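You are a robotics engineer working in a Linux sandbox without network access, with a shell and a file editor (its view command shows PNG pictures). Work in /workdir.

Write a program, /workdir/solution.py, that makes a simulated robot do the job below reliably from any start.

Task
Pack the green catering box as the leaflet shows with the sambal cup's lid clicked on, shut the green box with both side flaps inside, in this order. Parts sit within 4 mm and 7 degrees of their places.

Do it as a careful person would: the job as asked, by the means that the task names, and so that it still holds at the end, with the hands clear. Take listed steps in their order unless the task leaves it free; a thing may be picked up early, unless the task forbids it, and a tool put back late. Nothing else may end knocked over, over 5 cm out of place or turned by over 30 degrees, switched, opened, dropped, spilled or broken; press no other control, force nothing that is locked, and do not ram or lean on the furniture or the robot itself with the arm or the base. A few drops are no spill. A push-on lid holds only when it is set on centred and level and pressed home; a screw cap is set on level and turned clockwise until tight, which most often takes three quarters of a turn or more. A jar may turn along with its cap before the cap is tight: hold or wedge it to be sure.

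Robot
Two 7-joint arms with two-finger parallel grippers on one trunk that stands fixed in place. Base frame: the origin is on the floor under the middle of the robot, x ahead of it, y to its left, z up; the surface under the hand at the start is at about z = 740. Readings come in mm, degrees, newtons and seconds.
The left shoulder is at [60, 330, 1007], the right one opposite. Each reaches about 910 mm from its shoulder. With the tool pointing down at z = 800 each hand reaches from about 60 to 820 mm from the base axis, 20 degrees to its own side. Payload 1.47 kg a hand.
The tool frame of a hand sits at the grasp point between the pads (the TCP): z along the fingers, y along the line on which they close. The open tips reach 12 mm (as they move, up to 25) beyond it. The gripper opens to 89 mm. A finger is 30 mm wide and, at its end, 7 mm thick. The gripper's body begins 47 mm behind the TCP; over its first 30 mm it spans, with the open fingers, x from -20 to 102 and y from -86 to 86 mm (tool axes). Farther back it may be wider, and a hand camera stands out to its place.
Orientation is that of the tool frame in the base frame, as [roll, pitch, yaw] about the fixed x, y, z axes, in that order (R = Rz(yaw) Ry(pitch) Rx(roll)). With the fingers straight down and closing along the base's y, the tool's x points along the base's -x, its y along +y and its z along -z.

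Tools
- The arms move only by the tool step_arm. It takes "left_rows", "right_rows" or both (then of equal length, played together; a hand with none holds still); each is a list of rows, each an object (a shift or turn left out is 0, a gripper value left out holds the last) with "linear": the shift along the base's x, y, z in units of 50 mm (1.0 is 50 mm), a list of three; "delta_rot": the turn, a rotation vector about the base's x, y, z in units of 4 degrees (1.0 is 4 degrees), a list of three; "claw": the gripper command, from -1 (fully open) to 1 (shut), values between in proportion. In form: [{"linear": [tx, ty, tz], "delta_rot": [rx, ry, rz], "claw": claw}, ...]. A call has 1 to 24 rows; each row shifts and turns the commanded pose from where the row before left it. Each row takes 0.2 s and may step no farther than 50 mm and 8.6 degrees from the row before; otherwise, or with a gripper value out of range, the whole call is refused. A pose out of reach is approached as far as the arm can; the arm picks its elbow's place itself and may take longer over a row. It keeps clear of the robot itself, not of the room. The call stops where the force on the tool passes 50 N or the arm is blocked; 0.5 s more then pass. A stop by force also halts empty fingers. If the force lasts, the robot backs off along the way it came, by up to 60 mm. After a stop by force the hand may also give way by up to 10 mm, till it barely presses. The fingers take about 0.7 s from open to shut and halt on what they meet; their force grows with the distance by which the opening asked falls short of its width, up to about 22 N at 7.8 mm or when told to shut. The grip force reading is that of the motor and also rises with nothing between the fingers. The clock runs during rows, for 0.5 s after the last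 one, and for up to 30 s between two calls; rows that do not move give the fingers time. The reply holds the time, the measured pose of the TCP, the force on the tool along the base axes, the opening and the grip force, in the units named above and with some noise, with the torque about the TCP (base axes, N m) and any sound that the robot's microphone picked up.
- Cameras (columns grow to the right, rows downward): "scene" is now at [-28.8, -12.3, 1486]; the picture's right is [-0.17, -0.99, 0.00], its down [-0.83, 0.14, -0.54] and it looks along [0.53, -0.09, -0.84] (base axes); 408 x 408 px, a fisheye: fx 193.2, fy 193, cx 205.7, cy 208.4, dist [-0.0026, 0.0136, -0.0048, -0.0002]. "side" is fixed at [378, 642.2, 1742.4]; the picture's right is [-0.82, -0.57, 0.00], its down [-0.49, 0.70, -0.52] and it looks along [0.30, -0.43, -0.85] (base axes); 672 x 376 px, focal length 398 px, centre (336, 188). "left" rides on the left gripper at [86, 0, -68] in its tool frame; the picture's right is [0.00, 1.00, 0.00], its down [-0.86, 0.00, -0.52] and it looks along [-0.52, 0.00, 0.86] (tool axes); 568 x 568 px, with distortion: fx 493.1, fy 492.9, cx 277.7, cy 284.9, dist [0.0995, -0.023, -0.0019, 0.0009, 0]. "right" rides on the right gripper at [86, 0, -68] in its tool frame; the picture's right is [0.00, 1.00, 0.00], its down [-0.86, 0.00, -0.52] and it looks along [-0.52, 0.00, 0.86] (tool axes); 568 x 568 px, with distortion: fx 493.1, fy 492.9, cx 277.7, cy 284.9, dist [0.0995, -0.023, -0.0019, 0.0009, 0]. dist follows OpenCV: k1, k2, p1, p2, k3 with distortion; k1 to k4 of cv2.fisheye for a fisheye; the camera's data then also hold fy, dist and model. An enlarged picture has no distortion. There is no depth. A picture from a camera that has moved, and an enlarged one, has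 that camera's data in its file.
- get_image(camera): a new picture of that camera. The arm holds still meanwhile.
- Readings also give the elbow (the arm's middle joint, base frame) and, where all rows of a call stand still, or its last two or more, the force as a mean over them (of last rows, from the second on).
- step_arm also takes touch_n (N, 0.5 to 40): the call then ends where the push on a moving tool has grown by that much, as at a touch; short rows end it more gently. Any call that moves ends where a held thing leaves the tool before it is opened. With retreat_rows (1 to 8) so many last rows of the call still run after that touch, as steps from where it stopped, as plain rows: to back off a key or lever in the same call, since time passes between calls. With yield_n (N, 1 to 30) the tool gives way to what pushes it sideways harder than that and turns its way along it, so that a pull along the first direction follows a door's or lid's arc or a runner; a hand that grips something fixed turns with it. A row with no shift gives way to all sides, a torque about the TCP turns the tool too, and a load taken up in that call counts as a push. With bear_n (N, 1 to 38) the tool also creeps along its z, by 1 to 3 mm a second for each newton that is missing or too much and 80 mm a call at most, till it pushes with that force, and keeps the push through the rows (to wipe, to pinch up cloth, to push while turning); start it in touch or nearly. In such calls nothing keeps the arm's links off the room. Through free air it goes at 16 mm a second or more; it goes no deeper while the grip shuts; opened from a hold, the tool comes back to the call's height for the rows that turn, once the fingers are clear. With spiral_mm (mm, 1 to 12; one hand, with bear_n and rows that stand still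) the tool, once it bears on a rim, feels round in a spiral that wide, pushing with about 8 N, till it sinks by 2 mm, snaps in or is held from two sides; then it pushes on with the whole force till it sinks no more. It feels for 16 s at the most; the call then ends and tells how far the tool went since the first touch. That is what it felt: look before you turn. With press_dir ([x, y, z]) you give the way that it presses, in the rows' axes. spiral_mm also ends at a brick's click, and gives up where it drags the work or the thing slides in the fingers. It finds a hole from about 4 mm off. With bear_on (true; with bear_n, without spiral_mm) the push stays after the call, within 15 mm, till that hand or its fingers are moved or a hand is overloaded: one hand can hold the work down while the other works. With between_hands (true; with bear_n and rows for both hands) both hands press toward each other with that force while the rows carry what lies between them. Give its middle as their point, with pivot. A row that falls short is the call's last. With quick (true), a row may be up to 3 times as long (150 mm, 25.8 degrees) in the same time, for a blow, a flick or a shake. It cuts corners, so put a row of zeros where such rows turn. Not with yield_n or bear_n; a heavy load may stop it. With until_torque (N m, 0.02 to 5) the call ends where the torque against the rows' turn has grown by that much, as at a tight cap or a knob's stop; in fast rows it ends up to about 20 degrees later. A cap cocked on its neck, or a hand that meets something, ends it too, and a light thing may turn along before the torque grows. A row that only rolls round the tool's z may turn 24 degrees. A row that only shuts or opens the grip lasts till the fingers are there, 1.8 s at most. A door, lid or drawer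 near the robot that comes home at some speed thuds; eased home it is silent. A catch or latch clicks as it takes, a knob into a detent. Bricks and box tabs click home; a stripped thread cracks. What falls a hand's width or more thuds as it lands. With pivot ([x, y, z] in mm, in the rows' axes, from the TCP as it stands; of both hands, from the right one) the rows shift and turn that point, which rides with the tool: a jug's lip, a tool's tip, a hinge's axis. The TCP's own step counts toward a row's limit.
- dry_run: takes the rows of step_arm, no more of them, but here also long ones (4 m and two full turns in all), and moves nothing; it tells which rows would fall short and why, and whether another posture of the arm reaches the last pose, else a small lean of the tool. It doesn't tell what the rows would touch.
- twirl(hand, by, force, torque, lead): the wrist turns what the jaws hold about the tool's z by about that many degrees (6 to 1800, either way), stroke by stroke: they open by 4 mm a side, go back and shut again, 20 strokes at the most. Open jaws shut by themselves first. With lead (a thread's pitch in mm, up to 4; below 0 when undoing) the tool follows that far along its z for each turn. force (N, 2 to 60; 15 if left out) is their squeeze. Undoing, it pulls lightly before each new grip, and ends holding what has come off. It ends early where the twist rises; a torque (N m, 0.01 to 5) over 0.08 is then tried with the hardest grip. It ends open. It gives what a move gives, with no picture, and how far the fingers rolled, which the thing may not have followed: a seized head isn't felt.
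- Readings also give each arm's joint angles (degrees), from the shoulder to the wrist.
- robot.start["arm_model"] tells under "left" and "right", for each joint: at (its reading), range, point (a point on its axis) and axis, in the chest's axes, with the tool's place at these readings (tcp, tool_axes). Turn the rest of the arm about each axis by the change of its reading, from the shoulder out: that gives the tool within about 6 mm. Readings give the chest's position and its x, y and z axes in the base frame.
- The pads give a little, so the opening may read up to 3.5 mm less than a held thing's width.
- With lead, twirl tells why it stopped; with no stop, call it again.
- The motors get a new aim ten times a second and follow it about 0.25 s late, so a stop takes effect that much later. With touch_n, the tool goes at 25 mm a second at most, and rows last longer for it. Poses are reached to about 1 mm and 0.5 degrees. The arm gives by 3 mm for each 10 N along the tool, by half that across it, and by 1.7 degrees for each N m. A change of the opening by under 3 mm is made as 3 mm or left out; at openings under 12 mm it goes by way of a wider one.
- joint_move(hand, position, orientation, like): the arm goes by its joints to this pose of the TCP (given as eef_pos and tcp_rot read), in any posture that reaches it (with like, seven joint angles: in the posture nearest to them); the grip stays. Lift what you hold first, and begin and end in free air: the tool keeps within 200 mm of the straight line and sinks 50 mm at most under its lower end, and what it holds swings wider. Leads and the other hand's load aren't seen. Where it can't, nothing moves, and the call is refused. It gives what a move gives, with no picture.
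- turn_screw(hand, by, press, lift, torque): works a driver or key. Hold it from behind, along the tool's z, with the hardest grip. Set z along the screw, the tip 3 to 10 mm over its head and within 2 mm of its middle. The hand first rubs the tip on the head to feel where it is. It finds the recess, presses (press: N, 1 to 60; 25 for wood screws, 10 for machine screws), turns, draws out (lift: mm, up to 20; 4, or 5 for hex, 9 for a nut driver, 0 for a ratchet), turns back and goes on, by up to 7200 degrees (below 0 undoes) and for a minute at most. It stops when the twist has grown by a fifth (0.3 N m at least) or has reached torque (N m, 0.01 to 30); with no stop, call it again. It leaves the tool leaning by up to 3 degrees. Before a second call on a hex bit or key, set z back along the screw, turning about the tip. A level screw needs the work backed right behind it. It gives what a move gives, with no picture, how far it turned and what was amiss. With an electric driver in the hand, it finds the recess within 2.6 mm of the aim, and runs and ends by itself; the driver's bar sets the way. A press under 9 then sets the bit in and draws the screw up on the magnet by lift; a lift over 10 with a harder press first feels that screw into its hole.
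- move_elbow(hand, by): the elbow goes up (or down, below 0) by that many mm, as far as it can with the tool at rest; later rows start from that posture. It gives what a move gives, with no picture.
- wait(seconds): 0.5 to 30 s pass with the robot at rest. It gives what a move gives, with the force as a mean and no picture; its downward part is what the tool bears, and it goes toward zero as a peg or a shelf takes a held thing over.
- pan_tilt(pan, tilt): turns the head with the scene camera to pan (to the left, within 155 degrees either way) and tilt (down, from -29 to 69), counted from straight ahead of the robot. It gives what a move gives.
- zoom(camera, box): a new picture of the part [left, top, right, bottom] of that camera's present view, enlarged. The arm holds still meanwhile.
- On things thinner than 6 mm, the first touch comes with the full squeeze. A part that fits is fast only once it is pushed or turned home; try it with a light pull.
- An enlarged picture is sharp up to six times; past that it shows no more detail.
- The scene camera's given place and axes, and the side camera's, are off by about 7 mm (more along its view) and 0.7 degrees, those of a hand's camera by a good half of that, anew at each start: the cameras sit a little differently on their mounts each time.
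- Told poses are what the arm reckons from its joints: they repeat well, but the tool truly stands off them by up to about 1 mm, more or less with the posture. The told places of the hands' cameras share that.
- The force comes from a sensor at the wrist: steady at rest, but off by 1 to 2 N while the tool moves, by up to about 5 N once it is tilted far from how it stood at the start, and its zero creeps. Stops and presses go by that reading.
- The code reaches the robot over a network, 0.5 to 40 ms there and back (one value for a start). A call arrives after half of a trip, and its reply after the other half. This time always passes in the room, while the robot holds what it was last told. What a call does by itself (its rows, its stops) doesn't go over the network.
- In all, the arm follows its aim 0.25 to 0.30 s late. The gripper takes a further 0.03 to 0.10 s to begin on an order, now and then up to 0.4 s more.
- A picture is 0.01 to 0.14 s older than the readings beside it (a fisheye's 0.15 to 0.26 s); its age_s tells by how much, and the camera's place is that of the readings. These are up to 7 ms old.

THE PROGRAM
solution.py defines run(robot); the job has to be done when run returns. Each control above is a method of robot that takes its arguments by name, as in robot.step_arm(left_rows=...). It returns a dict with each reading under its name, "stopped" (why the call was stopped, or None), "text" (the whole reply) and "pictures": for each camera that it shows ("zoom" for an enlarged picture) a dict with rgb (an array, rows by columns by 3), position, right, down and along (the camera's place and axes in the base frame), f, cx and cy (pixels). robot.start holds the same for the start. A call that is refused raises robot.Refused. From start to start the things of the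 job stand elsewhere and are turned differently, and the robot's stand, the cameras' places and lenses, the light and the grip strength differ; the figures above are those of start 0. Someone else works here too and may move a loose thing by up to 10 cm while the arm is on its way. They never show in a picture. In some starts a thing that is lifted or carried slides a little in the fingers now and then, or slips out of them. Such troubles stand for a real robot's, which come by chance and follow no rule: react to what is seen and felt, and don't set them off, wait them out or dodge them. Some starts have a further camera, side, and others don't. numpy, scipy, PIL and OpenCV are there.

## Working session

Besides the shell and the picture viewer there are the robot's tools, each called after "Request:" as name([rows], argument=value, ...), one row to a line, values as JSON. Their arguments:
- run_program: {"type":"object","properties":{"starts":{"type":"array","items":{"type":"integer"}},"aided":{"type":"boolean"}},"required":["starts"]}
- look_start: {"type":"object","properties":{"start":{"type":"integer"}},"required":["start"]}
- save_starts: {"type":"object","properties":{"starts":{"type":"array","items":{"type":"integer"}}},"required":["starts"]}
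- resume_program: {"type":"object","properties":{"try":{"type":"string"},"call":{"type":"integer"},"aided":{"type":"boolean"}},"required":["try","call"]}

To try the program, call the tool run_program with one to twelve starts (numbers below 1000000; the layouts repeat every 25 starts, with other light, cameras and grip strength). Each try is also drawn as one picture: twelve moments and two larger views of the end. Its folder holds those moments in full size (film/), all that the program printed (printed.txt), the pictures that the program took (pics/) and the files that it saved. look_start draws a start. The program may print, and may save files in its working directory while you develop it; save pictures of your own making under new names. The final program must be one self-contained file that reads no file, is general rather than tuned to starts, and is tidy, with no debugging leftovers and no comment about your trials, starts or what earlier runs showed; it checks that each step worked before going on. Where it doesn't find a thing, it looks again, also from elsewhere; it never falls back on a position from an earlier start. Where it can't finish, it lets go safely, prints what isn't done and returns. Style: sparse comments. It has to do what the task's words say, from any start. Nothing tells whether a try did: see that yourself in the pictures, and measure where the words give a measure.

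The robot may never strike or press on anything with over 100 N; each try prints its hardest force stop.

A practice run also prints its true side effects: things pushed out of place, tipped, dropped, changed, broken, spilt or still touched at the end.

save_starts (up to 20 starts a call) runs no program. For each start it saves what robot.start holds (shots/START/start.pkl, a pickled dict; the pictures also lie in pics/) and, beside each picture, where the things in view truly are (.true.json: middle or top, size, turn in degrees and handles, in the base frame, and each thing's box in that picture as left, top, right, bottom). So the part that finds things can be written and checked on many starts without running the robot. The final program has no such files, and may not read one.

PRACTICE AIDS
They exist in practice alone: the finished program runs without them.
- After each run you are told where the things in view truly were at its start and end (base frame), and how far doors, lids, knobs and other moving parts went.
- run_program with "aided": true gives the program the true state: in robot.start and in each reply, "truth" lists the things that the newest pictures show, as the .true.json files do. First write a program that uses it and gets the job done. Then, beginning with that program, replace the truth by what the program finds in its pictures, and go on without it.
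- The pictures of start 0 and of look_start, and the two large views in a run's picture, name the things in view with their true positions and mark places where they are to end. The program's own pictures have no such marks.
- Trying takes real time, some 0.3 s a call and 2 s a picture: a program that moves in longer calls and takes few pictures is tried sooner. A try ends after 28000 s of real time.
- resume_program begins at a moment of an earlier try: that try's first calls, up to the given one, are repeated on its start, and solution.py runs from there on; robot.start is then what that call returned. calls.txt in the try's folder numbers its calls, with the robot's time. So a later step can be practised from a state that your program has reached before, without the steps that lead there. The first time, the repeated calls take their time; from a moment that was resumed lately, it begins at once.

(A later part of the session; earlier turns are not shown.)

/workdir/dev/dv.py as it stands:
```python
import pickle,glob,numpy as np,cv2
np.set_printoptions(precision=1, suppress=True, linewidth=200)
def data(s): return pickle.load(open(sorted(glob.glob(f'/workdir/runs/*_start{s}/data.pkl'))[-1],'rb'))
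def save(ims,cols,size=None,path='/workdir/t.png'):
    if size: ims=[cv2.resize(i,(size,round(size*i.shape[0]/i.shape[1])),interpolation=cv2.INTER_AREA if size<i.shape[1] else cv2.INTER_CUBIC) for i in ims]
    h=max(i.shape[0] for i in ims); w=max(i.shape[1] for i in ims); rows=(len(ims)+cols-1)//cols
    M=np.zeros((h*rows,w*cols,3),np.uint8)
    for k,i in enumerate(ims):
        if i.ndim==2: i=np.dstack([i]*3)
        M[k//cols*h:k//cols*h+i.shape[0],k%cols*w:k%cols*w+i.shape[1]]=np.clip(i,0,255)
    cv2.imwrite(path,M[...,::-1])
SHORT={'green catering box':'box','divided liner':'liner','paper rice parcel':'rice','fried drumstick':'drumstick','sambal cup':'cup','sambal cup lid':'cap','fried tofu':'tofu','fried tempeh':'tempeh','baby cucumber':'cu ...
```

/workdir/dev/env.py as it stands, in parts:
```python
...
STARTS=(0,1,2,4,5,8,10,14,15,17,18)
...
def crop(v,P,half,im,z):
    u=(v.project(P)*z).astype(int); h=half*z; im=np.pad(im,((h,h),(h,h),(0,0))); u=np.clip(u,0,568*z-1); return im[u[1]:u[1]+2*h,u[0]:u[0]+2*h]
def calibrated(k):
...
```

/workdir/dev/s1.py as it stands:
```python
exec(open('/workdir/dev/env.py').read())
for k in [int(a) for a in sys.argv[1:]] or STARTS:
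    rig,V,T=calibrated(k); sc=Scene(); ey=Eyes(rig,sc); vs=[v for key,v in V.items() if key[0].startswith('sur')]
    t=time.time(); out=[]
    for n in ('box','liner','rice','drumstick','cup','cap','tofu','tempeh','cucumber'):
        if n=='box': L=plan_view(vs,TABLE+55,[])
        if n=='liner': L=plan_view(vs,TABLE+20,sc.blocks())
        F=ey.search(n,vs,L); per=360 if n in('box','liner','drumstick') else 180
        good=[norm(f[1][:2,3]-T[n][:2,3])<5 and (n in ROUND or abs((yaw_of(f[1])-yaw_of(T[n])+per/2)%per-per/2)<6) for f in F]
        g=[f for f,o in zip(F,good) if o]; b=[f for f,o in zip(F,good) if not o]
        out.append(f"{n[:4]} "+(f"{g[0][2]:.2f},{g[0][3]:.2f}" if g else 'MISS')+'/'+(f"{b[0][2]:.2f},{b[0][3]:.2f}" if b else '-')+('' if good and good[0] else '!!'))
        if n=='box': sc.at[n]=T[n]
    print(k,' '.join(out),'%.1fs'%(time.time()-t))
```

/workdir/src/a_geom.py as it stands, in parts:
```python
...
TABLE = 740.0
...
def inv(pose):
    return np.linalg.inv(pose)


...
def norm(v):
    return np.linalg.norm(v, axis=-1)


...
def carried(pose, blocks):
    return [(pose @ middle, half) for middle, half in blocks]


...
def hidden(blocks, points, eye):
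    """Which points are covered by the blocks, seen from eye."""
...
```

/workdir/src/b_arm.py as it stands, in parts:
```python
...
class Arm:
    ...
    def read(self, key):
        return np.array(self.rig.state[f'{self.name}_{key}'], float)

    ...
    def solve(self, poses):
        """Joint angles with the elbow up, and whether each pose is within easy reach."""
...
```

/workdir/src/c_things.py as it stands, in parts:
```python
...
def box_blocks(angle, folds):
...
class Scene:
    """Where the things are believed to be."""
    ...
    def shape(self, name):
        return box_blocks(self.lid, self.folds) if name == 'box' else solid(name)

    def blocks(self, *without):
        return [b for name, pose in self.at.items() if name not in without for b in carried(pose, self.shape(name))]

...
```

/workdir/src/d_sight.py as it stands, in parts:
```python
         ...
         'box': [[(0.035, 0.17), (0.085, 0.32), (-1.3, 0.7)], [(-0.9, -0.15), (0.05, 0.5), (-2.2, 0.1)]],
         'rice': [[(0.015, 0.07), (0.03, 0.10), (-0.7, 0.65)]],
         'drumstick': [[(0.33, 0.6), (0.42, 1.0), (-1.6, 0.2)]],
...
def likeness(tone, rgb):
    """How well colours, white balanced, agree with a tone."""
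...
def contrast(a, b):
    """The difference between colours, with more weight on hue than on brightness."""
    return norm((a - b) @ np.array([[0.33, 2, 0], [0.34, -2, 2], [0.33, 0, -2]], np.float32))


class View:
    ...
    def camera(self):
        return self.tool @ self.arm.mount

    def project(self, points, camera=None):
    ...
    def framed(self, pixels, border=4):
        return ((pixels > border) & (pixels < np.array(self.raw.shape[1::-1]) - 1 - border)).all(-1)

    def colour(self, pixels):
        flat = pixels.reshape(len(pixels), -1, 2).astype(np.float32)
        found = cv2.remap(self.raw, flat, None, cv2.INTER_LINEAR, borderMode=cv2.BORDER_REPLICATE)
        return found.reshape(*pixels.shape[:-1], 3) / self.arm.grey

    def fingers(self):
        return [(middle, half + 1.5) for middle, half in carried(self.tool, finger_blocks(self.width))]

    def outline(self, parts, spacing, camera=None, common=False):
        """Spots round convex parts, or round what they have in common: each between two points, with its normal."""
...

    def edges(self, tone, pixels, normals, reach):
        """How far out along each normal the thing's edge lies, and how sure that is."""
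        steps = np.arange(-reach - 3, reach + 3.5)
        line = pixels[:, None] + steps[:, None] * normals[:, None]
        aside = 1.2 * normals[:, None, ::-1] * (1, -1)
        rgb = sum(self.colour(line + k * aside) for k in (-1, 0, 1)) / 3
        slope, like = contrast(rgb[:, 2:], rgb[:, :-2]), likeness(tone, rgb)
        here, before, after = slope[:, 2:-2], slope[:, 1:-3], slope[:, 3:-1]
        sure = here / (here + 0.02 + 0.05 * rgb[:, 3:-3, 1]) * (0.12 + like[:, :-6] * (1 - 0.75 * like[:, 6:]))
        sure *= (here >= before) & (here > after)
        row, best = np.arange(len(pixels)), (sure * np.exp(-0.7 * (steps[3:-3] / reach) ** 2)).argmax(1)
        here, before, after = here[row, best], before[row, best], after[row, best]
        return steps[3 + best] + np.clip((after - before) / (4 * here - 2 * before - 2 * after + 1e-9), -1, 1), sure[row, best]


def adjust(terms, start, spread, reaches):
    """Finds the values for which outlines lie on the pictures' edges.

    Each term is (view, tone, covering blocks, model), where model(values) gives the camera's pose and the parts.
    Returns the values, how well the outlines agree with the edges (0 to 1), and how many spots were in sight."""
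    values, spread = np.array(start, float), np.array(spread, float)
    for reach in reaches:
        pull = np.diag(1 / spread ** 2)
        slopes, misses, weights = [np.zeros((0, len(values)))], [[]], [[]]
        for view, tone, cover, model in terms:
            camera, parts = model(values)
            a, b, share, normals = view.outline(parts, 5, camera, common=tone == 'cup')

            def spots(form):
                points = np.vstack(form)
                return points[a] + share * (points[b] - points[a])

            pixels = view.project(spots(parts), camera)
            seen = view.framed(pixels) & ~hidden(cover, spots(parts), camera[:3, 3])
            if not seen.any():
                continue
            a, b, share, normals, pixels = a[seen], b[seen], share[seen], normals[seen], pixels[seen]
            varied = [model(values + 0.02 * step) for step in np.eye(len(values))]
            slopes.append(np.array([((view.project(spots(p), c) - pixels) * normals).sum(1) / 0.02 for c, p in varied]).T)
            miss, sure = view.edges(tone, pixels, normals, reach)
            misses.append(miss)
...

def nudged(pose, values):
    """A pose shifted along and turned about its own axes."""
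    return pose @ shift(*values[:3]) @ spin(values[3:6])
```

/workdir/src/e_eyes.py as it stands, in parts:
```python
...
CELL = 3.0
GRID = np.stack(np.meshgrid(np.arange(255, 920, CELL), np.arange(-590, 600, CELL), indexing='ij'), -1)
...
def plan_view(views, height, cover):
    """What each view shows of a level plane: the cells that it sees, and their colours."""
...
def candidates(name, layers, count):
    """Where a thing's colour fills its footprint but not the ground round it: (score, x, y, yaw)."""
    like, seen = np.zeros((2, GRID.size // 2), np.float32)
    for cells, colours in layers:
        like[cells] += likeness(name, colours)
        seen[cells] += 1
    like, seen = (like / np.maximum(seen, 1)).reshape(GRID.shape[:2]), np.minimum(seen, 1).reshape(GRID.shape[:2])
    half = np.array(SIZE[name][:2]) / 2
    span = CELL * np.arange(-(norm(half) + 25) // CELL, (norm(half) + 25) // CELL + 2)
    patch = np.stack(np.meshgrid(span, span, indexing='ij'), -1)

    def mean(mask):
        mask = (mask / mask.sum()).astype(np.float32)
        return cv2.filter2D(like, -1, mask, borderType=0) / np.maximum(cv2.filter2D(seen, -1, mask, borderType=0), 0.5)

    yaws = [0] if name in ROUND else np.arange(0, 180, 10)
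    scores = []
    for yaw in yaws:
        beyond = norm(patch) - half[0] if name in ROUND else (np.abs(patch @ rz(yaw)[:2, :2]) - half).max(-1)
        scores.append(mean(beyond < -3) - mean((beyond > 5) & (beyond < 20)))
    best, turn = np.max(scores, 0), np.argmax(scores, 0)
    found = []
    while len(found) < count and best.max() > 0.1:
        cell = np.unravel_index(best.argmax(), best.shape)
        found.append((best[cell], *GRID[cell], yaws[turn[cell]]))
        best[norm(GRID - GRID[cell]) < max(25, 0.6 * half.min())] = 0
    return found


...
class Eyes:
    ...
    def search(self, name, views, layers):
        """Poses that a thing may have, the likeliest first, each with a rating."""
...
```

View /workdir/t.png

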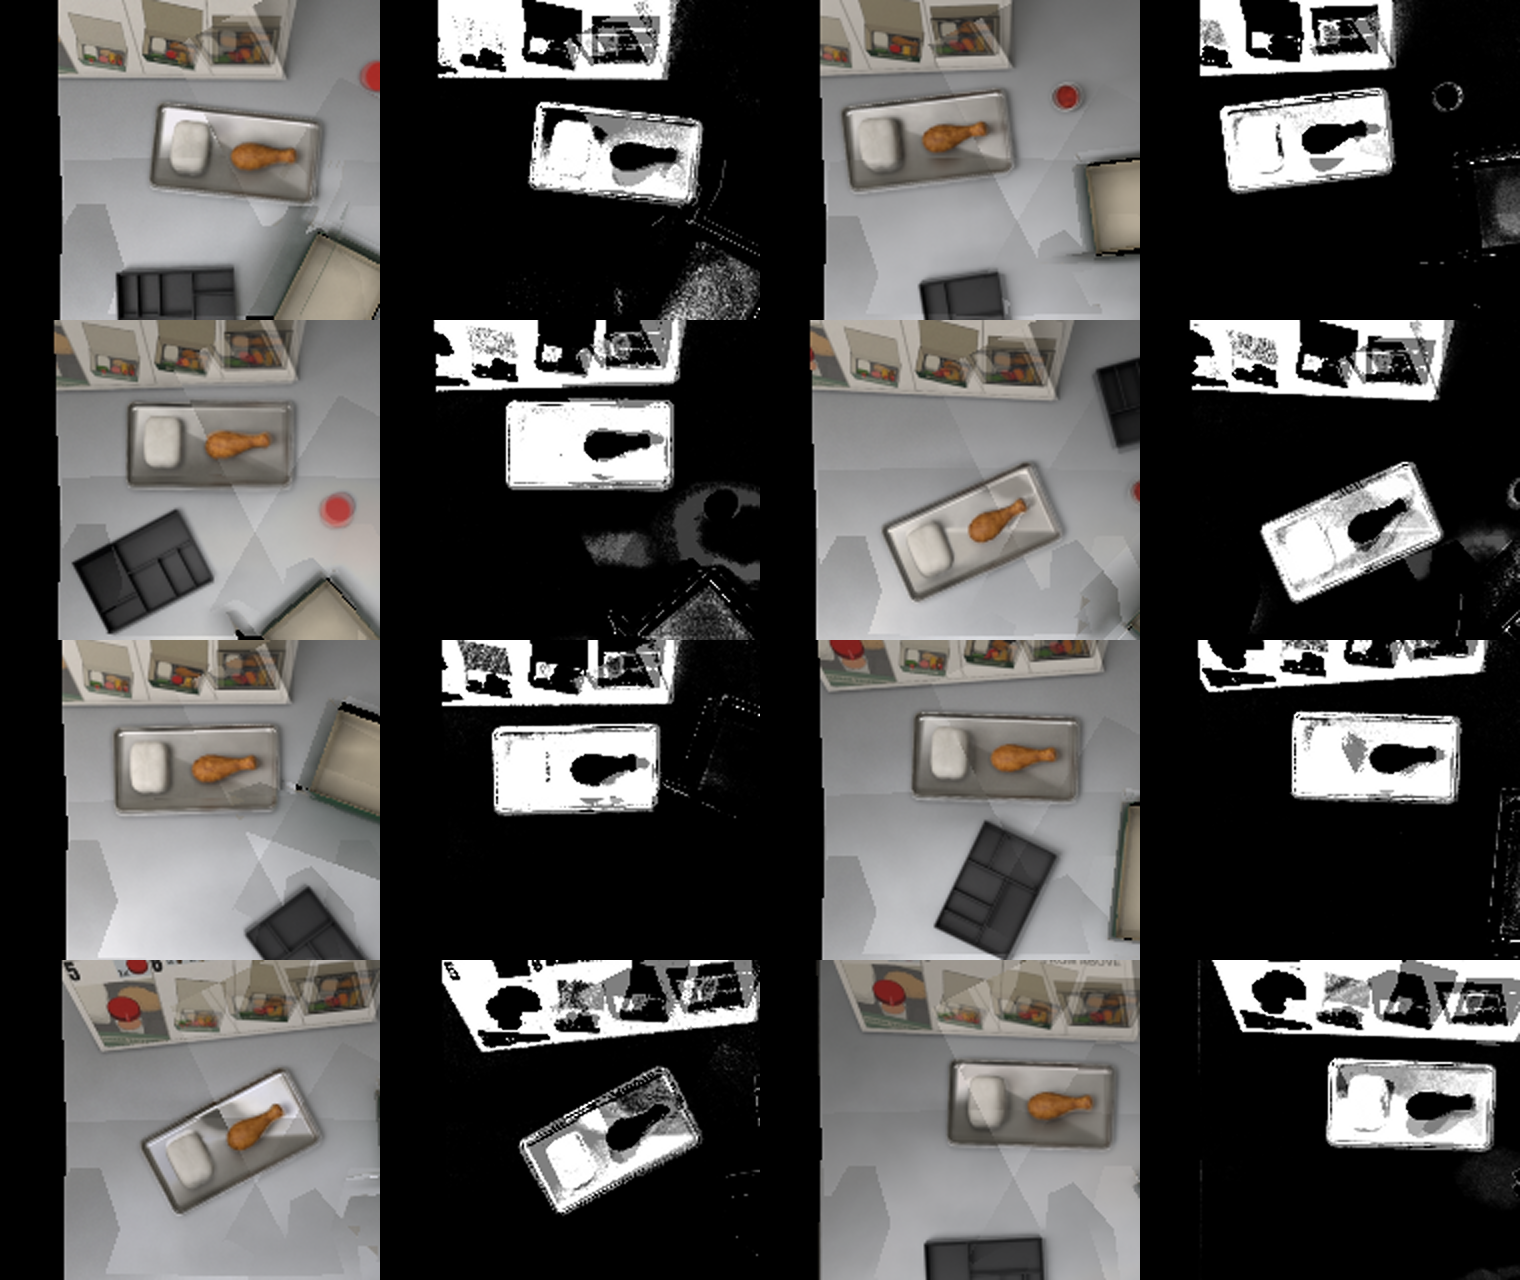

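```bash
cd /workdir; python3 - <<'E'
p='/workdir/src/e_eyes.py'; s=open(p).read()
s=s.replace('''    like, seen = np.zeros((2, GRID.size // 2), np.float32)
    for cells, colours in layers:
        like[cells] += likeness(name, colours)
        seen[cells] += 1
    like, seen = (like / np.maximum(seen, 1)).reshape(GRID.shape[:2]), np.minimum(seen, 1).reshape(GRID.shape[:2])
''','''    like, seen, light = np.zeros((3, *GRID.shape[:2]), np.float32)
    for cells, colours in layers:
        like.flat[cells] += likeness(name, colours)
        light.flat[cells] = np.minimum(colours[:, 1], np.where(seen.flat[cells], light.flat[cells], np.inf))
        seen.flat[cells] += 1
    like, seen = like / np.maximum(seen, 1), np.minimum(seen, 1)
    if name == 'rice':  # it shares its hue with the steel dish, but is light from every side
        around = cv2.GaussianBlur(light, (0, 0), 30 / CELL) / (cv2.GaussianBlur(seen, (0, 0), 30 / CELL) + 1e-6)
        like *= np.clip((light / (around + 1e-6) - 1) / 0.12, 0, 1)
''')
open(p,'w').write(s)
E
python3 dev/s1.py | cut -d' ' -f1,6,7
cat > dev/s2.py <<'E'
exec(open('/workdir/dev/env.py').read())
for k in STARTS:
    rig,V,T=calibrated(k); sc=Scene(); sc.at['box']=T['box']; ey=Eyes(rig,sc)
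    for vs in ([v for key,v in V.items() if key[0].startswith('sur')],[V['rice','l']],[V['drumstick','l']],[V['drumstick','l'],V['rice','l'],V['survey1','l']]):
        L=plan_view(vs,TABLE+20,sc.blocks())
        print(k,len(vs),[(int(norm(f[1][:2,3]-T['rice'][:2,3])),round(f[2],2),round(float(f[3]),2)) for f in ey.search('rice',vs,L)])
E
python3 dev/s2.py | sed 's/np.float64//g'
```

```text
0 rice 0.59,0.89/0.33,0.84
1 rice MISS/0.43,0.90!!
2 rice MISS/0.34,0.54!!
4 rice MISS/0.41,0.86!!
5 rice MISS/0.50,0.59!!
8 rice 0.42,0.87/0.38,0.57
10 rice 0.66,0.93/0.40,0.58
14 rice 0.59,0.81/0.39,0.74
15 rice MISS/0.40,0.59!!
17 rice 0.63,0.84/0.36,0.50
18 rice 0.61,0.79/0.41,0.63
0 6 [(1, (0.59), 0.89), (227, (0.33), 0.84), (233, (0.33), 0.62), (238, (0.27), 0.61)]
0 1 [(149, (0.47), 0.47), (222, (0.4), 0.45), (192, (0.41), 0.41), (159, (0.36), 0.56)]
0 1 [(184, (0.62), 0.48), (147, (0.51), 0.54), (13, (0.42), 0.66), (27, (0.4), 0.48)]
0 3 [(1, (0.7), 0.81), (236, (0.53), 0.75), (259, (0.52), 0.77), (238, (0.27), 0.7)]
1 6 [(9, (0.43), 0.9), (152, (0.31), 0.67), (220, (0.27), 0.72), (83, (0.27), 0.61)]
1 1 [(181, (0.45), 0.46), (179, (0.32), 0.54), (144, (0.28), 0.56), (146, (0.28), 0.44)]
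1 1 [(186, (0.63), 0.51), (154, (0.49), 0.54), (175, (0.46), 0.51), (146, (0.33), 0.49)]
1 3 [(1, (0.59), 0.82), (188, (0.43), 0.55), (28, (0.27), 0.5), (216, (0.23), 0.74)]
2 6 [(29, (0.34), 0.54), (15, (0.27), 0.87), (134, (0.24), 0.62), (186, (0.21), 0.59)]
2 1 [(145, (0.44), 0.57), (186, (0.25), 0.68), (207, (0.24), 0.5), (165, (0.18), 0.53)]
2 1 [(162, (0.59), 0.64), (130, (0.53), 0.49), (77, (0.34), 0.49), (44, (0.18), 0.5)]
2 3 [(146, (0.35), 0.53), (229, (0.29), 0.48), (76, (0.28), 0.48), (215, (0.22), 0.53)]
4 6 [(362, (0.41), 0.86), (362, (0.33), 0.62), (18, (0.3), 0.83), (351, (0.27), 0.67)]
4 1 [(35, (0.45), 0.46), (49, (0.35), 0.44), (68, (0.28), 0.72), (87, (0.31), 0.48)]
4 1 [(262, (0.66), 0.64), (259, (0.57), 0.82), (258, (0.58), 0.66), (150, (0.33), 0.71)]
4 3 [(362, (0.41), 0.71), (388, (0.4), 0.78), (25, (0.29), 0.72), (351, (0.27), 0.67)]
5 6 [(200, (0.5), 0.59), (11, (0.39), 0.89), (153, (0.39), 0.61), (77, (0.37), 0.68)]
5 1 [(0, (0.63), 0.57), (188, (0.42), 0.48), (161, (0.35), 0.49), (134, (0.25), 0.56)]
5 1 [(172, (0.46), 0.63), (8, (0.37), 0.68), (27, (0.39), 0.54), (188, (0.16), 0.54)]
5 3 [(0, (0.52), 0.84), (124, (0.41), 0.48), (26, (0.28), 0.56), (186, (0.24), 0.47)]
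8 6 [(2, (0.42), 0.87), (147, (0.38), 0.57), (151, (0.36), 0.61), (102, (0.25), 0.61)]
8 1 [(185, (0.43), 0.48), (151, (0.4), 0.58), (207, (0.41), 0.48), (157, (0.28), 0.53)]
8 1 [(203, (0.47), 0.51), (23, (0.4), 0.51), (27, (0.35), 0.48), (150, (0.31), 0.58)]
8 3 [(0, (0.64), 0.85), (150, (0.29), 0.53), (157, (0.28), 0.53), (26, (0.26), 0.54)]
10 6 [(0, (0.66), 0.93), (339, (0.4), 0.58), (291, (0.34), 0.73), (302, (0.28), 0.76)]
10 1 [(0, (0.69), 0.53), (220, (0.67), 0.28), (31, (0.33), 0.25), (139, (0.22), 0.27)]
10 1 [(294, (0.66), 0.63), (270, (0.49), 0.48), (234, (0.4), 0.58), (218, (0.23), 0.51)]
10 3 [(0, (0.71), 0.75), (339, (0.4), 0.58), (291, (0.34), 0.73), (298, (0.36), 0.61)]
14 6 [(0, (0.59), 0.81), (288, (0.39), 0.74), (270, (0.33), 0.85), (275, (0.28), 0.8)]
14 1 [(183, (0.37), 0.52), (174, (0.35), 0.52), (139, (0.33), 0.52), (214, (0.19), 0.48)]
14 1 [(195, (0.52), 0.66), (180, (0.37), 0.51), (20, (0.35), 0.56), (37, (0.18), 0.62)]
14 3 [(1, (0.75), 0.79), (306, (0.42), 0.75), (278, (0.39), 0.77), (270, (0.3), 0.85)]
15 6 [(204, (0.4), 0.59), (18, (0.32), 0.92), (74, (0.27), 0.66), (183, (0.22), 0.56)]
15 1 [(178, (0.43), 0.61), (192, (0.45), 0.48), (171, (0.41), 0.5), (168, (0.3), 0.47)]
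15 1 [(187, (0.41), 0.5), (23, (0.41), 0.48), (188, (0.22), 0.63), (170, (0.18), 0.48)]
15 3 [(2, (0.6), 0.83), (123, (0.41), 0.45), (175, (0.29), 0.46), (30, (0.28), 0.5)]
17 6 [(1, (0.63), 0.84), (27, (0.36), 0.5), (165, (0.33), 0.5), (234, (0.22), 0.6)]
17 1 [(152, (0.43), 0.49), (166, (0.39), 0.56), (192, (0.42), 0.4), (222, (0.36), 0.41)]
17 1 [(158, (0.55), 0.52), (191, (0.52), 0.5), (15, (0.38), 0.78), (26, (0.36), 0.6)]
17 3 [(0, (0.64), 0.85), (153, (0.42), 0.5), (228, (0.22), 0.64), (276, (0.21), 0.48)]
18 6 [(0, (0.61), 0.79), (305, (0.41), 0.63), (292, (0.35), 0.77), (263, (0.23), 0.57)]
18 1 [(237, (0.48), 0.68), (187, (0.46), 0.66), (239, (0.46), 0.57), (165, (0.22), 0.51)]
18 1 [(291, (0.48), 0.42), (240, (0.4), 0.49), (187, (0.37), 0.56), (183, (0.22), 0.42)]
18 3 [(309, (0.43), 0.63), (305, (0.41), 0.63), (292, (0.35), 0.77), (239, (0.23), 0.54)]
```

```bash
cd /workdir; cat > dev/v4.py <<'E'
exec(open('/workdir/dev/env.py').read())
ims=[]
for k in (0,1,2,4,5,15):
    rig,V,T=calibrated(k); n='rice'
    vs=[v for key,v in V.items() if v.framed(v.project(T[n][:3,3]),30) and not hidden(v.fingers()+carried(T['box'],box_blocks(105,[0,0])),T[n][None,:3,3]+(0,0,20),v.camera[:3,3])[0]]
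    vs=sorted(vs,key=lambda v:norm(v.camera[:3,3]-T[n][:3,3]))[:4]
    for v in (vs+vs)[:4]:
        im=cv2.resize(np.asarray(v.picture['rgb']),None,fx=2,fy=2,interpolation=cv2.INTER_CUBIC)
        ims.append(crop(v,T[n][:3,3]+(0,0,18),100,im,2))
save(ims,6,265)
E
python3 dev/v4.py; ls runs/014_start7 runs/008_start7 runs/008_start7/pics | head -60
```

```text
runs/008_start7:
box1.pkl
box1.png
box1z.pkl
box1z.png
box2.pkl
box2.png
box3.pkl
box3.png
calls.txt
cap2.pkl
cap2.png
cup1.pkl
cup1.png
cup2.pkl
cup2.png
dish1.pkl
dish1.png
dish2.pkl
dish2.png
dish3.pkl
dish3.png
film
film.png
h_cap.png
h_cuke.png
h_cup.png
h_drum.png
h_rice.png
h_tempeh.png
h_tofu.png
liner1.pkl
liner1.png
liner2.pkl
liner2.png
pics
printed.txt
solution.py

runs/008_start7/pics:
000_left.json
000_left.png
000_right.json
000_right.png
000_scene.json
000_scene.png
000_side.json
000_side.png
004_left.json
004_left.png
006_left.json
006_left.png
009_left.json
009_left.png
010_zoom.json
010_zoom.png
012_left.json
012_left.png
016_left.json
016_left.png
```

View /workdir/t.png

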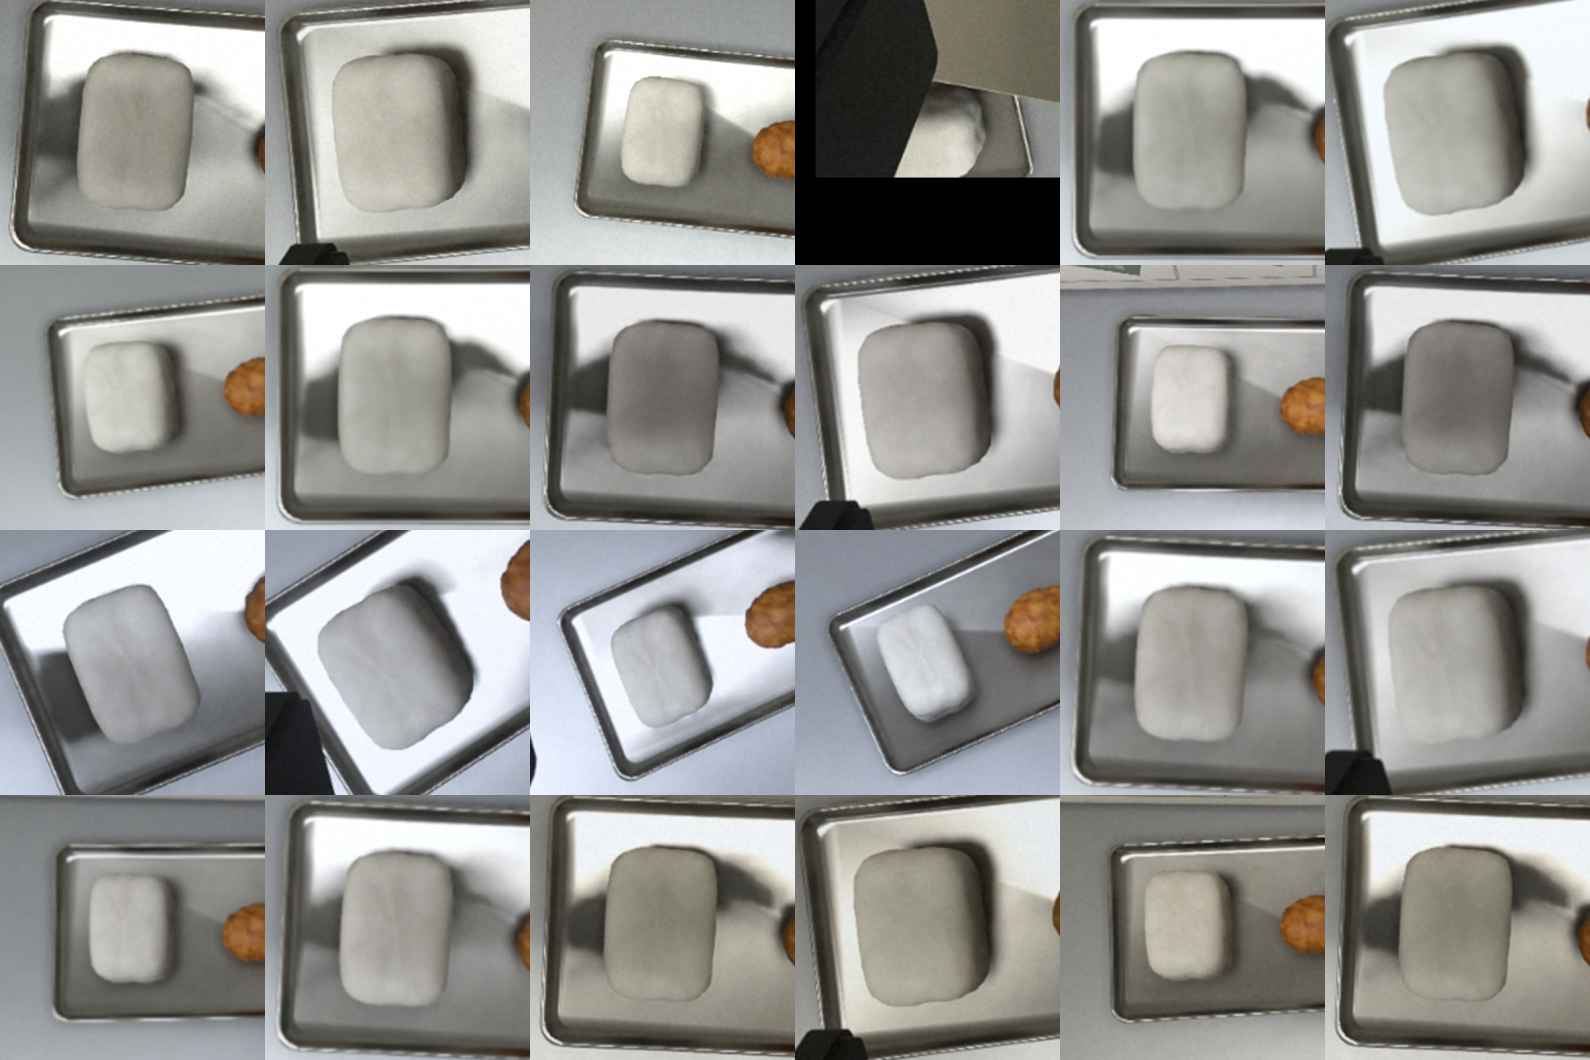

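```bash
cd /workdir; python3 - <<'E'
p='/workdir/src/d_sight.py'; s=open(p).read()
a=s.index('    def edges(self'); b=s.index('def nudged')
s=s[:a]+'''    def edges(self, tone, pixels, normals, reach):
        """At each pixel along the normals: how sure it is that the thing ends there, and where exactly."""
        steps = np.arange(-reach - 5, reach + 5.5)
        line = pixels[:, None] + steps[:, None] * normals[:, None]
        aside = 1.2 * normals[:, None, ::-1] * (1, -1)
        rgb = sum(self.colour(line + k * aside) for k in (-1, 0, 1)) / 3
        slope, like = contrast(rgb[:, 2:], rgb[:, :-2]), likeness(tone, rgb)
        here, before, after = slope[:, 4:-4], slope[:, 3:-5], slope[:, 5:-3]
        sharp = np.maximum(here - (slope[:, :-8] + slope[:, 8:]) / 2, here / 5) * ((here >= before) & (here > after))
        inside, outside = like[:, 2:-8], like[:, 8:-2] * (tone != 'rice')
        sure = sharp / (sharp + 0.012 + 0.03 * rgb[:, 5:-5, 1]) * (0.12 + inside * (1 - 0.75 * outside))
        return sure, steps[5:-5] + np.clip((after - before) / (4 * here - 2 * before - 2 * after + 1e-9), -1, 1)


def best_guess(slope, profiles, pull, reach):
    """Of many trial steps, the one that brings most of the outline onto edges."""
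    blurred = cv2.GaussianBlur(np.pad(profiles, ((0, 0), (4, 4))), (0, 1), reach / 10 + 0.5)
    spread = np.linalg.cholesky(np.linalg.inv(slope.T @ slope / len(slope) / (0.45 * reach) ** 2 + pull))
    dice, step = np.random.default_rng(0), np.zeros(len(pull))
    for scale in (1, 0.35):
        trials = np.vstack([step, step + scale * dice.normal(size=(600, len(step))) @ spread.T])
        column = np.clip(np.rint(trials @ slope.T) + reach + 4, 0, 2 * reach + 8).astype(int)
        step = trials[blurred[np.arange(len(slope)), column].sum(1).argmax()]
    return step


def adjust(terms, start, spread, reaches):
    """Finds the values for which outlines lie on the pictures' edges.

    Each term is (view, tone, covering blocks, model), where model(values) gives the camera's pose and the parts.
    Returns the values, how well the outlines agree with the edges (0 to 1), and how many spots were in sight."""
    values, pull = np.array(start, float), np.diag(1 / np.square(spread))
    for reach in reaches:
        found = []
        for view, tone, cover, model in terms:
            camera, parts = model(values)
            a, b, share, normals = view.outline(parts, 5, camera, common=tone == 'cup')

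            def spots(form):
                points = np.vstack(form)
                return points[a] + share * (points[b] - points[a])

            pixels = view.project(spots(parts), camera)
            seen = view.framed(pixels) & ~hidden(cover, spots(parts), camera[:3, 3])
            if seen.any():
                a, b, share, normals, pixels = a[seen], b[seen], share[seen], normals[seen], pixels[seen]
                varied = [model(values + 0.02 * step) for step in np.eye(len(values))]
                slope = np.array([((view.project(spots(p), c) - pixels) * normals).sum(1) / 0.02 for c, p in varied])
                found.append((slope.T, *view.edges(tone, pixels, normals, reach)))
        if not found:
            return values, 0.0, 0
        slope, profiles, places = (np.vstack(part) for part in zip(*found))
        step = best_guess(slope, profiles, pull, reach) if reach > 5 else np.zeros(len(values))
        width = max(3, 0.4 * reach)
        best = (profiles * np.exp(-0.7 * ((places - (slope @ step)[:, None]) / width) ** 2)).argmax(1)
        miss, sure = places[np.arange(len(best)), best], profiles[np.arange(len(best)), best]
        for scale in np.geomspace(width, width / 3, 5):
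            weight = 2.7 * sure / (1 + ((miss - slope @ step) / scale) ** 2) ** 2 / width ** 2
            step = np.linalg.solve((slope.T * weight) @ slope + pull, slope.T @ (weight * miss) - pull @ (values - start))
        values += step
    agreement = np.minimum(sure / 0.5, 1) * np.exp(-((miss - slope @ step) / 2.5) ** 2)
    return values, agreement.mean(), len(miss)


'''+s[b:]
s=s.replace("'rice': [[(0.015, 0.07), (0.03, 0.10), (-0.7, 0.65)]]","'rice': [[(0.015, 0.07), (0.03, 0.10), (-1.1, 0.65)]]")
open(p,'w').write(s)
E
python3 dev/s1.py; python3 dev/s2.py | sed 's/np.float64//g'
```

```text
0 box 0.87,0.54/0.45,0.54 line 0.92,0.59/0.53,0.37 rice 0.75,0.89/0.46,0.61 drum 0.72,0.78/0.42,0.56 cup 0.81,0.81/0.46,0.97 cap 0.83,0.96/0.40,0.39 tofu 0.89,0.98/0.46,0.47 temp 0.88,1.00/0.43,0.45 cucu 0.79,0.97/0.29,0.38 4.5s
1 box 0.87,0.55/0.46,0.41 line 0.98,0.55/0.55,0.34 rice MISS/0.66,0.90!! drum 0.92,0.74/0.45,0.55 cup 0.92,0.92/0.41,0.98 cap 0.97,0.97/0.35,0.76 tofu 0.83,1.00/0.50,0.50 temp 0.95,0.99/0.59,0.48 cucu 0.77,0.98/0.24,0.39 4.1s
2 box 0.85,0.51/0.46,0.44 line 0.97,0.74/0.66,0.50 rice MISS/0.48,0.87!! drum 0.65,0.76/0.40,0.56 cup 0.77,0.90/0.38,0.94 cap 0.81,0.92/0.41,0.41 tofu 0.94,0.99/0.57,0.44 temp 0.93,1.00/0.45,0.49 cucu 0.72,0.96/0.39,0.39 4.2s
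4 box 0.83,0.58/0.42,0.58 line 0.97,0.93/0.52,0.61 rice 0.76,0.83/0.49,0.86 drum 0.88,0.73/0.41,0.54 cup 0.93,0.89/0.40,0.99 cap 0.96,0.99/0.41,0.39 tofu 0.91,0.99/0.56,0.42 temp 0.96,1.00/0.56,0.55 cucu 0.87,0.98/0.46,0.40 4.8s
5 box 0.89,0.50/0.59,0.41 line 0.87,0.80/0.44,0.53 rice 0.65,0.89/0.64,0.59 drum 0.94,0.76/0.47,0.55 cup 0.98,0.93/0.39,0.99 cap 0.93,0.99/0.40,0.43 tofu 0.96,0.99/0.37,0.44 temp 0.95,0.99/0.51,0.48 cucu 0.83,1.00/0.39,0.38 4.4s
8 box 0.88,0.53/0.43,0.53 line 0.95,0.71/0.54,0.50 rice 0.60,0.87/0.46,0.57 drum 0.97,0.76/0.45,0.57 cup 0.96,0.95/0.56,0.95 cap 0.91,0.98/0.56,0.96 tofu 0.87,0.99/0.55,0.43 temp 0.94,1.00/0.60,0.54 cucu 0.85,0.98/0.30,0.39 4.6s
10 box 0.90,0.50/0.41,0.50 line 0.92,0.61/0.52,0.40 rice 0.87,0.93/0.49,0.73 drum 0.93,0.76/0.46,0.58 cup 0.98,0.94/0.57,0.97 cap 0.96,0.98/0.52,0.97 tofu 0.94,0.98/0.48,0.46 temp 0.99,0.99/0.56,0.45 cucu 0.94,0.99/0.48,0.41 4.7s
14 box 0.92,0.53/0.41,0.53 line 0.99,0.61/0.59,0.37 rice 0.75,0.81/0.46,0.85 drum 0.94,0.76/0.40,0.58 cup 0.95,0.92/0.53,0.97 cap 0.93,0.99/0.53,0.96 tofu 0.70,0.99/0.28,0.44 temp 0.97,1.00/0.60,0.56 cucu 0.75,0.99/0.37,0.47 4.7s
15 box 0.79,0.58/0.37,0.38 line 0.91,0.68/0.55,0.45 rice 0.69,0.92/0.59,0.59 drum 0.87,0.75/0.44,0.57 cup 0.81,0.98/0.47,0.99 cap 0.96,1.00/0.42,0.43 tofu 0.78,1.00/0.47,0.48 temp 0.93,0.95/0.58,0.47 cucu 0.87,1.00/0.46,0.44 4.4s
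17 box 0.83,0.55/0.44,0.55 line 0.98,0.64/0.56,0.45 rice 0.77,0.84/0.49,0.50 drum 0.91,0.78/0.41,0.58 cup 0.90,0.90/0.47,0.96 cap 0.95,0.97/0.57,0.93 tofu 0.93,0.98/0.45,0.45 temp 0.98,1.00/0.50,0.46 cucu 0.91,0.98/0.48,0.41 4.4s
18 box 0.95,0.61/0.45,0.61 line 0.98,0.94/0.48,0.60 rice 0.81,0.79/0.55,0.63 drum 0.92,0.75/0.45,0.57 cup 0.95,0.93/0.51,0.97 cap 0.94,0.98/0.47,0.93 tofu 0.96,0.99/0.57,0.53 temp 0.93,1.00/0.43,0.50 cucu 0.73,0.99/0.34,0.39 4.5s
0 6 [(1, (0.75), 0.89), (239, (0.46), 0.61), (229, (0.42), 0.84), (211, (0.36), 0.62)]
0 1 [(152, (0.59), 0.47), (224, (0.54), 0.45), (158, (0.46), 0.56), (191, (0.46), 0.41)]
0 1 [(185, (0.63), 0.48), (147, (0.58), 0.54), (6, (0.51), 0.66), (22, (0.45), 0.48)]
0 3 [(1, (0.8), 0.81), (254, (0.63), 0.77), (216, (0.58), 0.75), (239, (0.46), 0.7)]
1 6 [(9, (0.66), 0.9), (229, (0.36), 0.72), (151, (0.35), 0.67), (83, (0.31), 0.61)]
1 1 [(182, (0.52), 0.46), (148, (0.48), 0.56), (182, (0.42), 0.54), (141, (0.39), 0.44)]
1 1 [(186, (0.71), 0.51), (158, (0.6), 0.54), (170, (0.46), 0.51), (146, (0.43), 0.49)]
1 3 [(1, (0.75), 0.82), (188, (0.49), 0.55), (30, (0.4), 0.5), (218, (0.3), 0.74)]
2 6 [(14, (0.48), 0.87), (26, (0.46), 0.54), (143, (0.32), 0.62), (194, (0.31), 0.59)]
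2 1 [(195, (0.5), 0.68), (145, (0.45), 0.57), (209, (0.4), 0.5), (157, (0.36), 0.53)]
2 1 [(168, (0.61), 0.64), (135, (0.63), 0.49), (80, (0.43), 0.49), (52, (0.29), 0.5)]
2 3 [(139, (0.4), 0.53), (228, (0.36), 0.48), (81, (0.33), 0.48), (211, (0.3), 0.53)]
4 6 [(1, (0.76), 0.83), (362, (0.49), 0.86), (362, (0.43), 0.62), (351, (0.41), 0.67)]
4 1 [(36, (0.51), 0.46), (70, (0.35), 0.72), (38, (0.38), 0.44), (78, (0.32), 0.48)]
4 1 [(262, (0.73), 0.64), (258, (0.7), 0.66), (259, (0.63), 0.82), (149, (0.5), 0.71)]
4 3 [(367, (0.53), 0.71), (384, (0.47), 0.78), (25, (0.42), 0.72), (351, (0.41), 0.67)]
5 6 [(0, (0.65), 0.89), (201, (0.64), 0.59), (150, (0.38), 0.61), (89, (0.32), 0.68)]
5 1 [(0, (0.84), 0.57), (187, (0.48), 0.48), (134, (0.39), 0.56), (161, (0.38), 0.49)]
5 1 [(8, (0.57), 0.68), (171, (0.56), 0.63), (27, (0.48), 0.54), (190, (0.19), 0.54)]
5 3 [(0, (0.7), 0.84), (124, (0.48), 0.48), (23, (0.37), 0.56), (187, (0.3), 0.47)]
8 6 [(2, (0.6), 0.87), (149, (0.46), 0.57), (149, (0.38), 0.61), (106, (0.3), 0.61)]
8 1 [(152, (0.48), 0.58), (206, (0.49), 0.48), (157, (0.47), 0.53), (182, (0.48), 0.48)]
8 1 [(205, (0.57), 0.51), (25, (0.51), 0.48), (150, (0.43), 0.58), (15, (0.42), 0.51)]
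8 3 [(0, (0.79), 0.85), (29, (0.43), 0.54), (156, (0.43), 0.53), (152, (0.38), 0.53)]
10 6 [(0, (0.87), 0.93), (295, (0.49), 0.73), (338, (0.44), 0.58), (304, (0.37), 0.76)]
10 1 [(1, (0.9), 0.53), (222, (0.68), 0.28), (33, (0.45), 0.25), (138, (0.26), 0.27)]
10 1 [(239, (0.55), 0.58), (273, (0.55), 0.48), (292, (0.41), 0.63), (216, (0.28), 0.51)]
10 3 [(0, (0.81), 0.75), (295, (0.49), 0.73), (338, (0.44), 0.58), (301, (0.43), 0.61)]
14 6 [(0, (0.75), 0.81), (276, (0.46), 0.85), (286, (0.44), 0.74), (275, (0.37), 0.8)]
14 1 [(181, (0.47), 0.52), (144, (0.44), 0.52), (175, (0.39), 0.52), (218, (0.24), 0.48)]
14 1 [(194, (0.55), 0.66), (177, (0.44), 0.51), (13, (0.42), 0.56), (35, (0.26), 0.62)]
14 3 [(1, (0.87), 0.79), (287, (0.6), 0.77), (303, (0.53), 0.75), (276, (0.44), 0.85)]
15 6 [(3, (0.69), 0.92), (204, (0.59), 0.59), (74, (0.46), 0.66), (208, (0.37), 0.56)]
15 1 [(175, (0.47), 0.61), (176, (0.47), 0.5), (194, (0.46), 0.48), (168, (0.37), 0.47)]
15 1 [(16, (0.5), 0.48), (182, (0.45), 0.5), (165, (0.29), 0.48), (191, (0.24), 0.63)]
15 3 [(2, (0.76), 0.83), (123, (0.49), 0.45), (31, (0.4), 0.5), (175, (0.37), 0.46)]
17 6 [(1, (0.77), 0.84), (19, (0.49), 0.5), (163, (0.43), 0.5), (248, (0.36), 0.6)]
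17 1 [(164, (0.52), 0.56), (152, (0.48), 0.49), (194, (0.5), 0.4), (225, (0.46), 0.41)]
17 1 [(158, (0.6), 0.52), (191, (0.55), 0.5), (12, (0.46), 0.78), (25, (0.49), 0.6)]
17 3 [(0, (0.79), 0.85), (152, (0.47), 0.5), (265, (0.36), 0.48), (226, (0.31), 0.64)]
18 6 [(0, (0.81), 0.79), (304, (0.55), 0.63), (294, (0.51), 0.77), (258, (0.33), 0.57)]
18 1 [(239, (0.64), 0.68), (187, (0.53), 0.66), (230, (0.27), 0.57), (164, (0.24), 0.51)]
18 1 [(189, (0.49), 0.56), (294, (0.52), 0.42), (239, (0.46), 0.49), (188, (0.42), 0.42)]
18 3 [(309, (0.58), 0.63), (304, (0.55), 0.63), (294, (0.51), 0.77), (250, (0.4), 0.54)]
```

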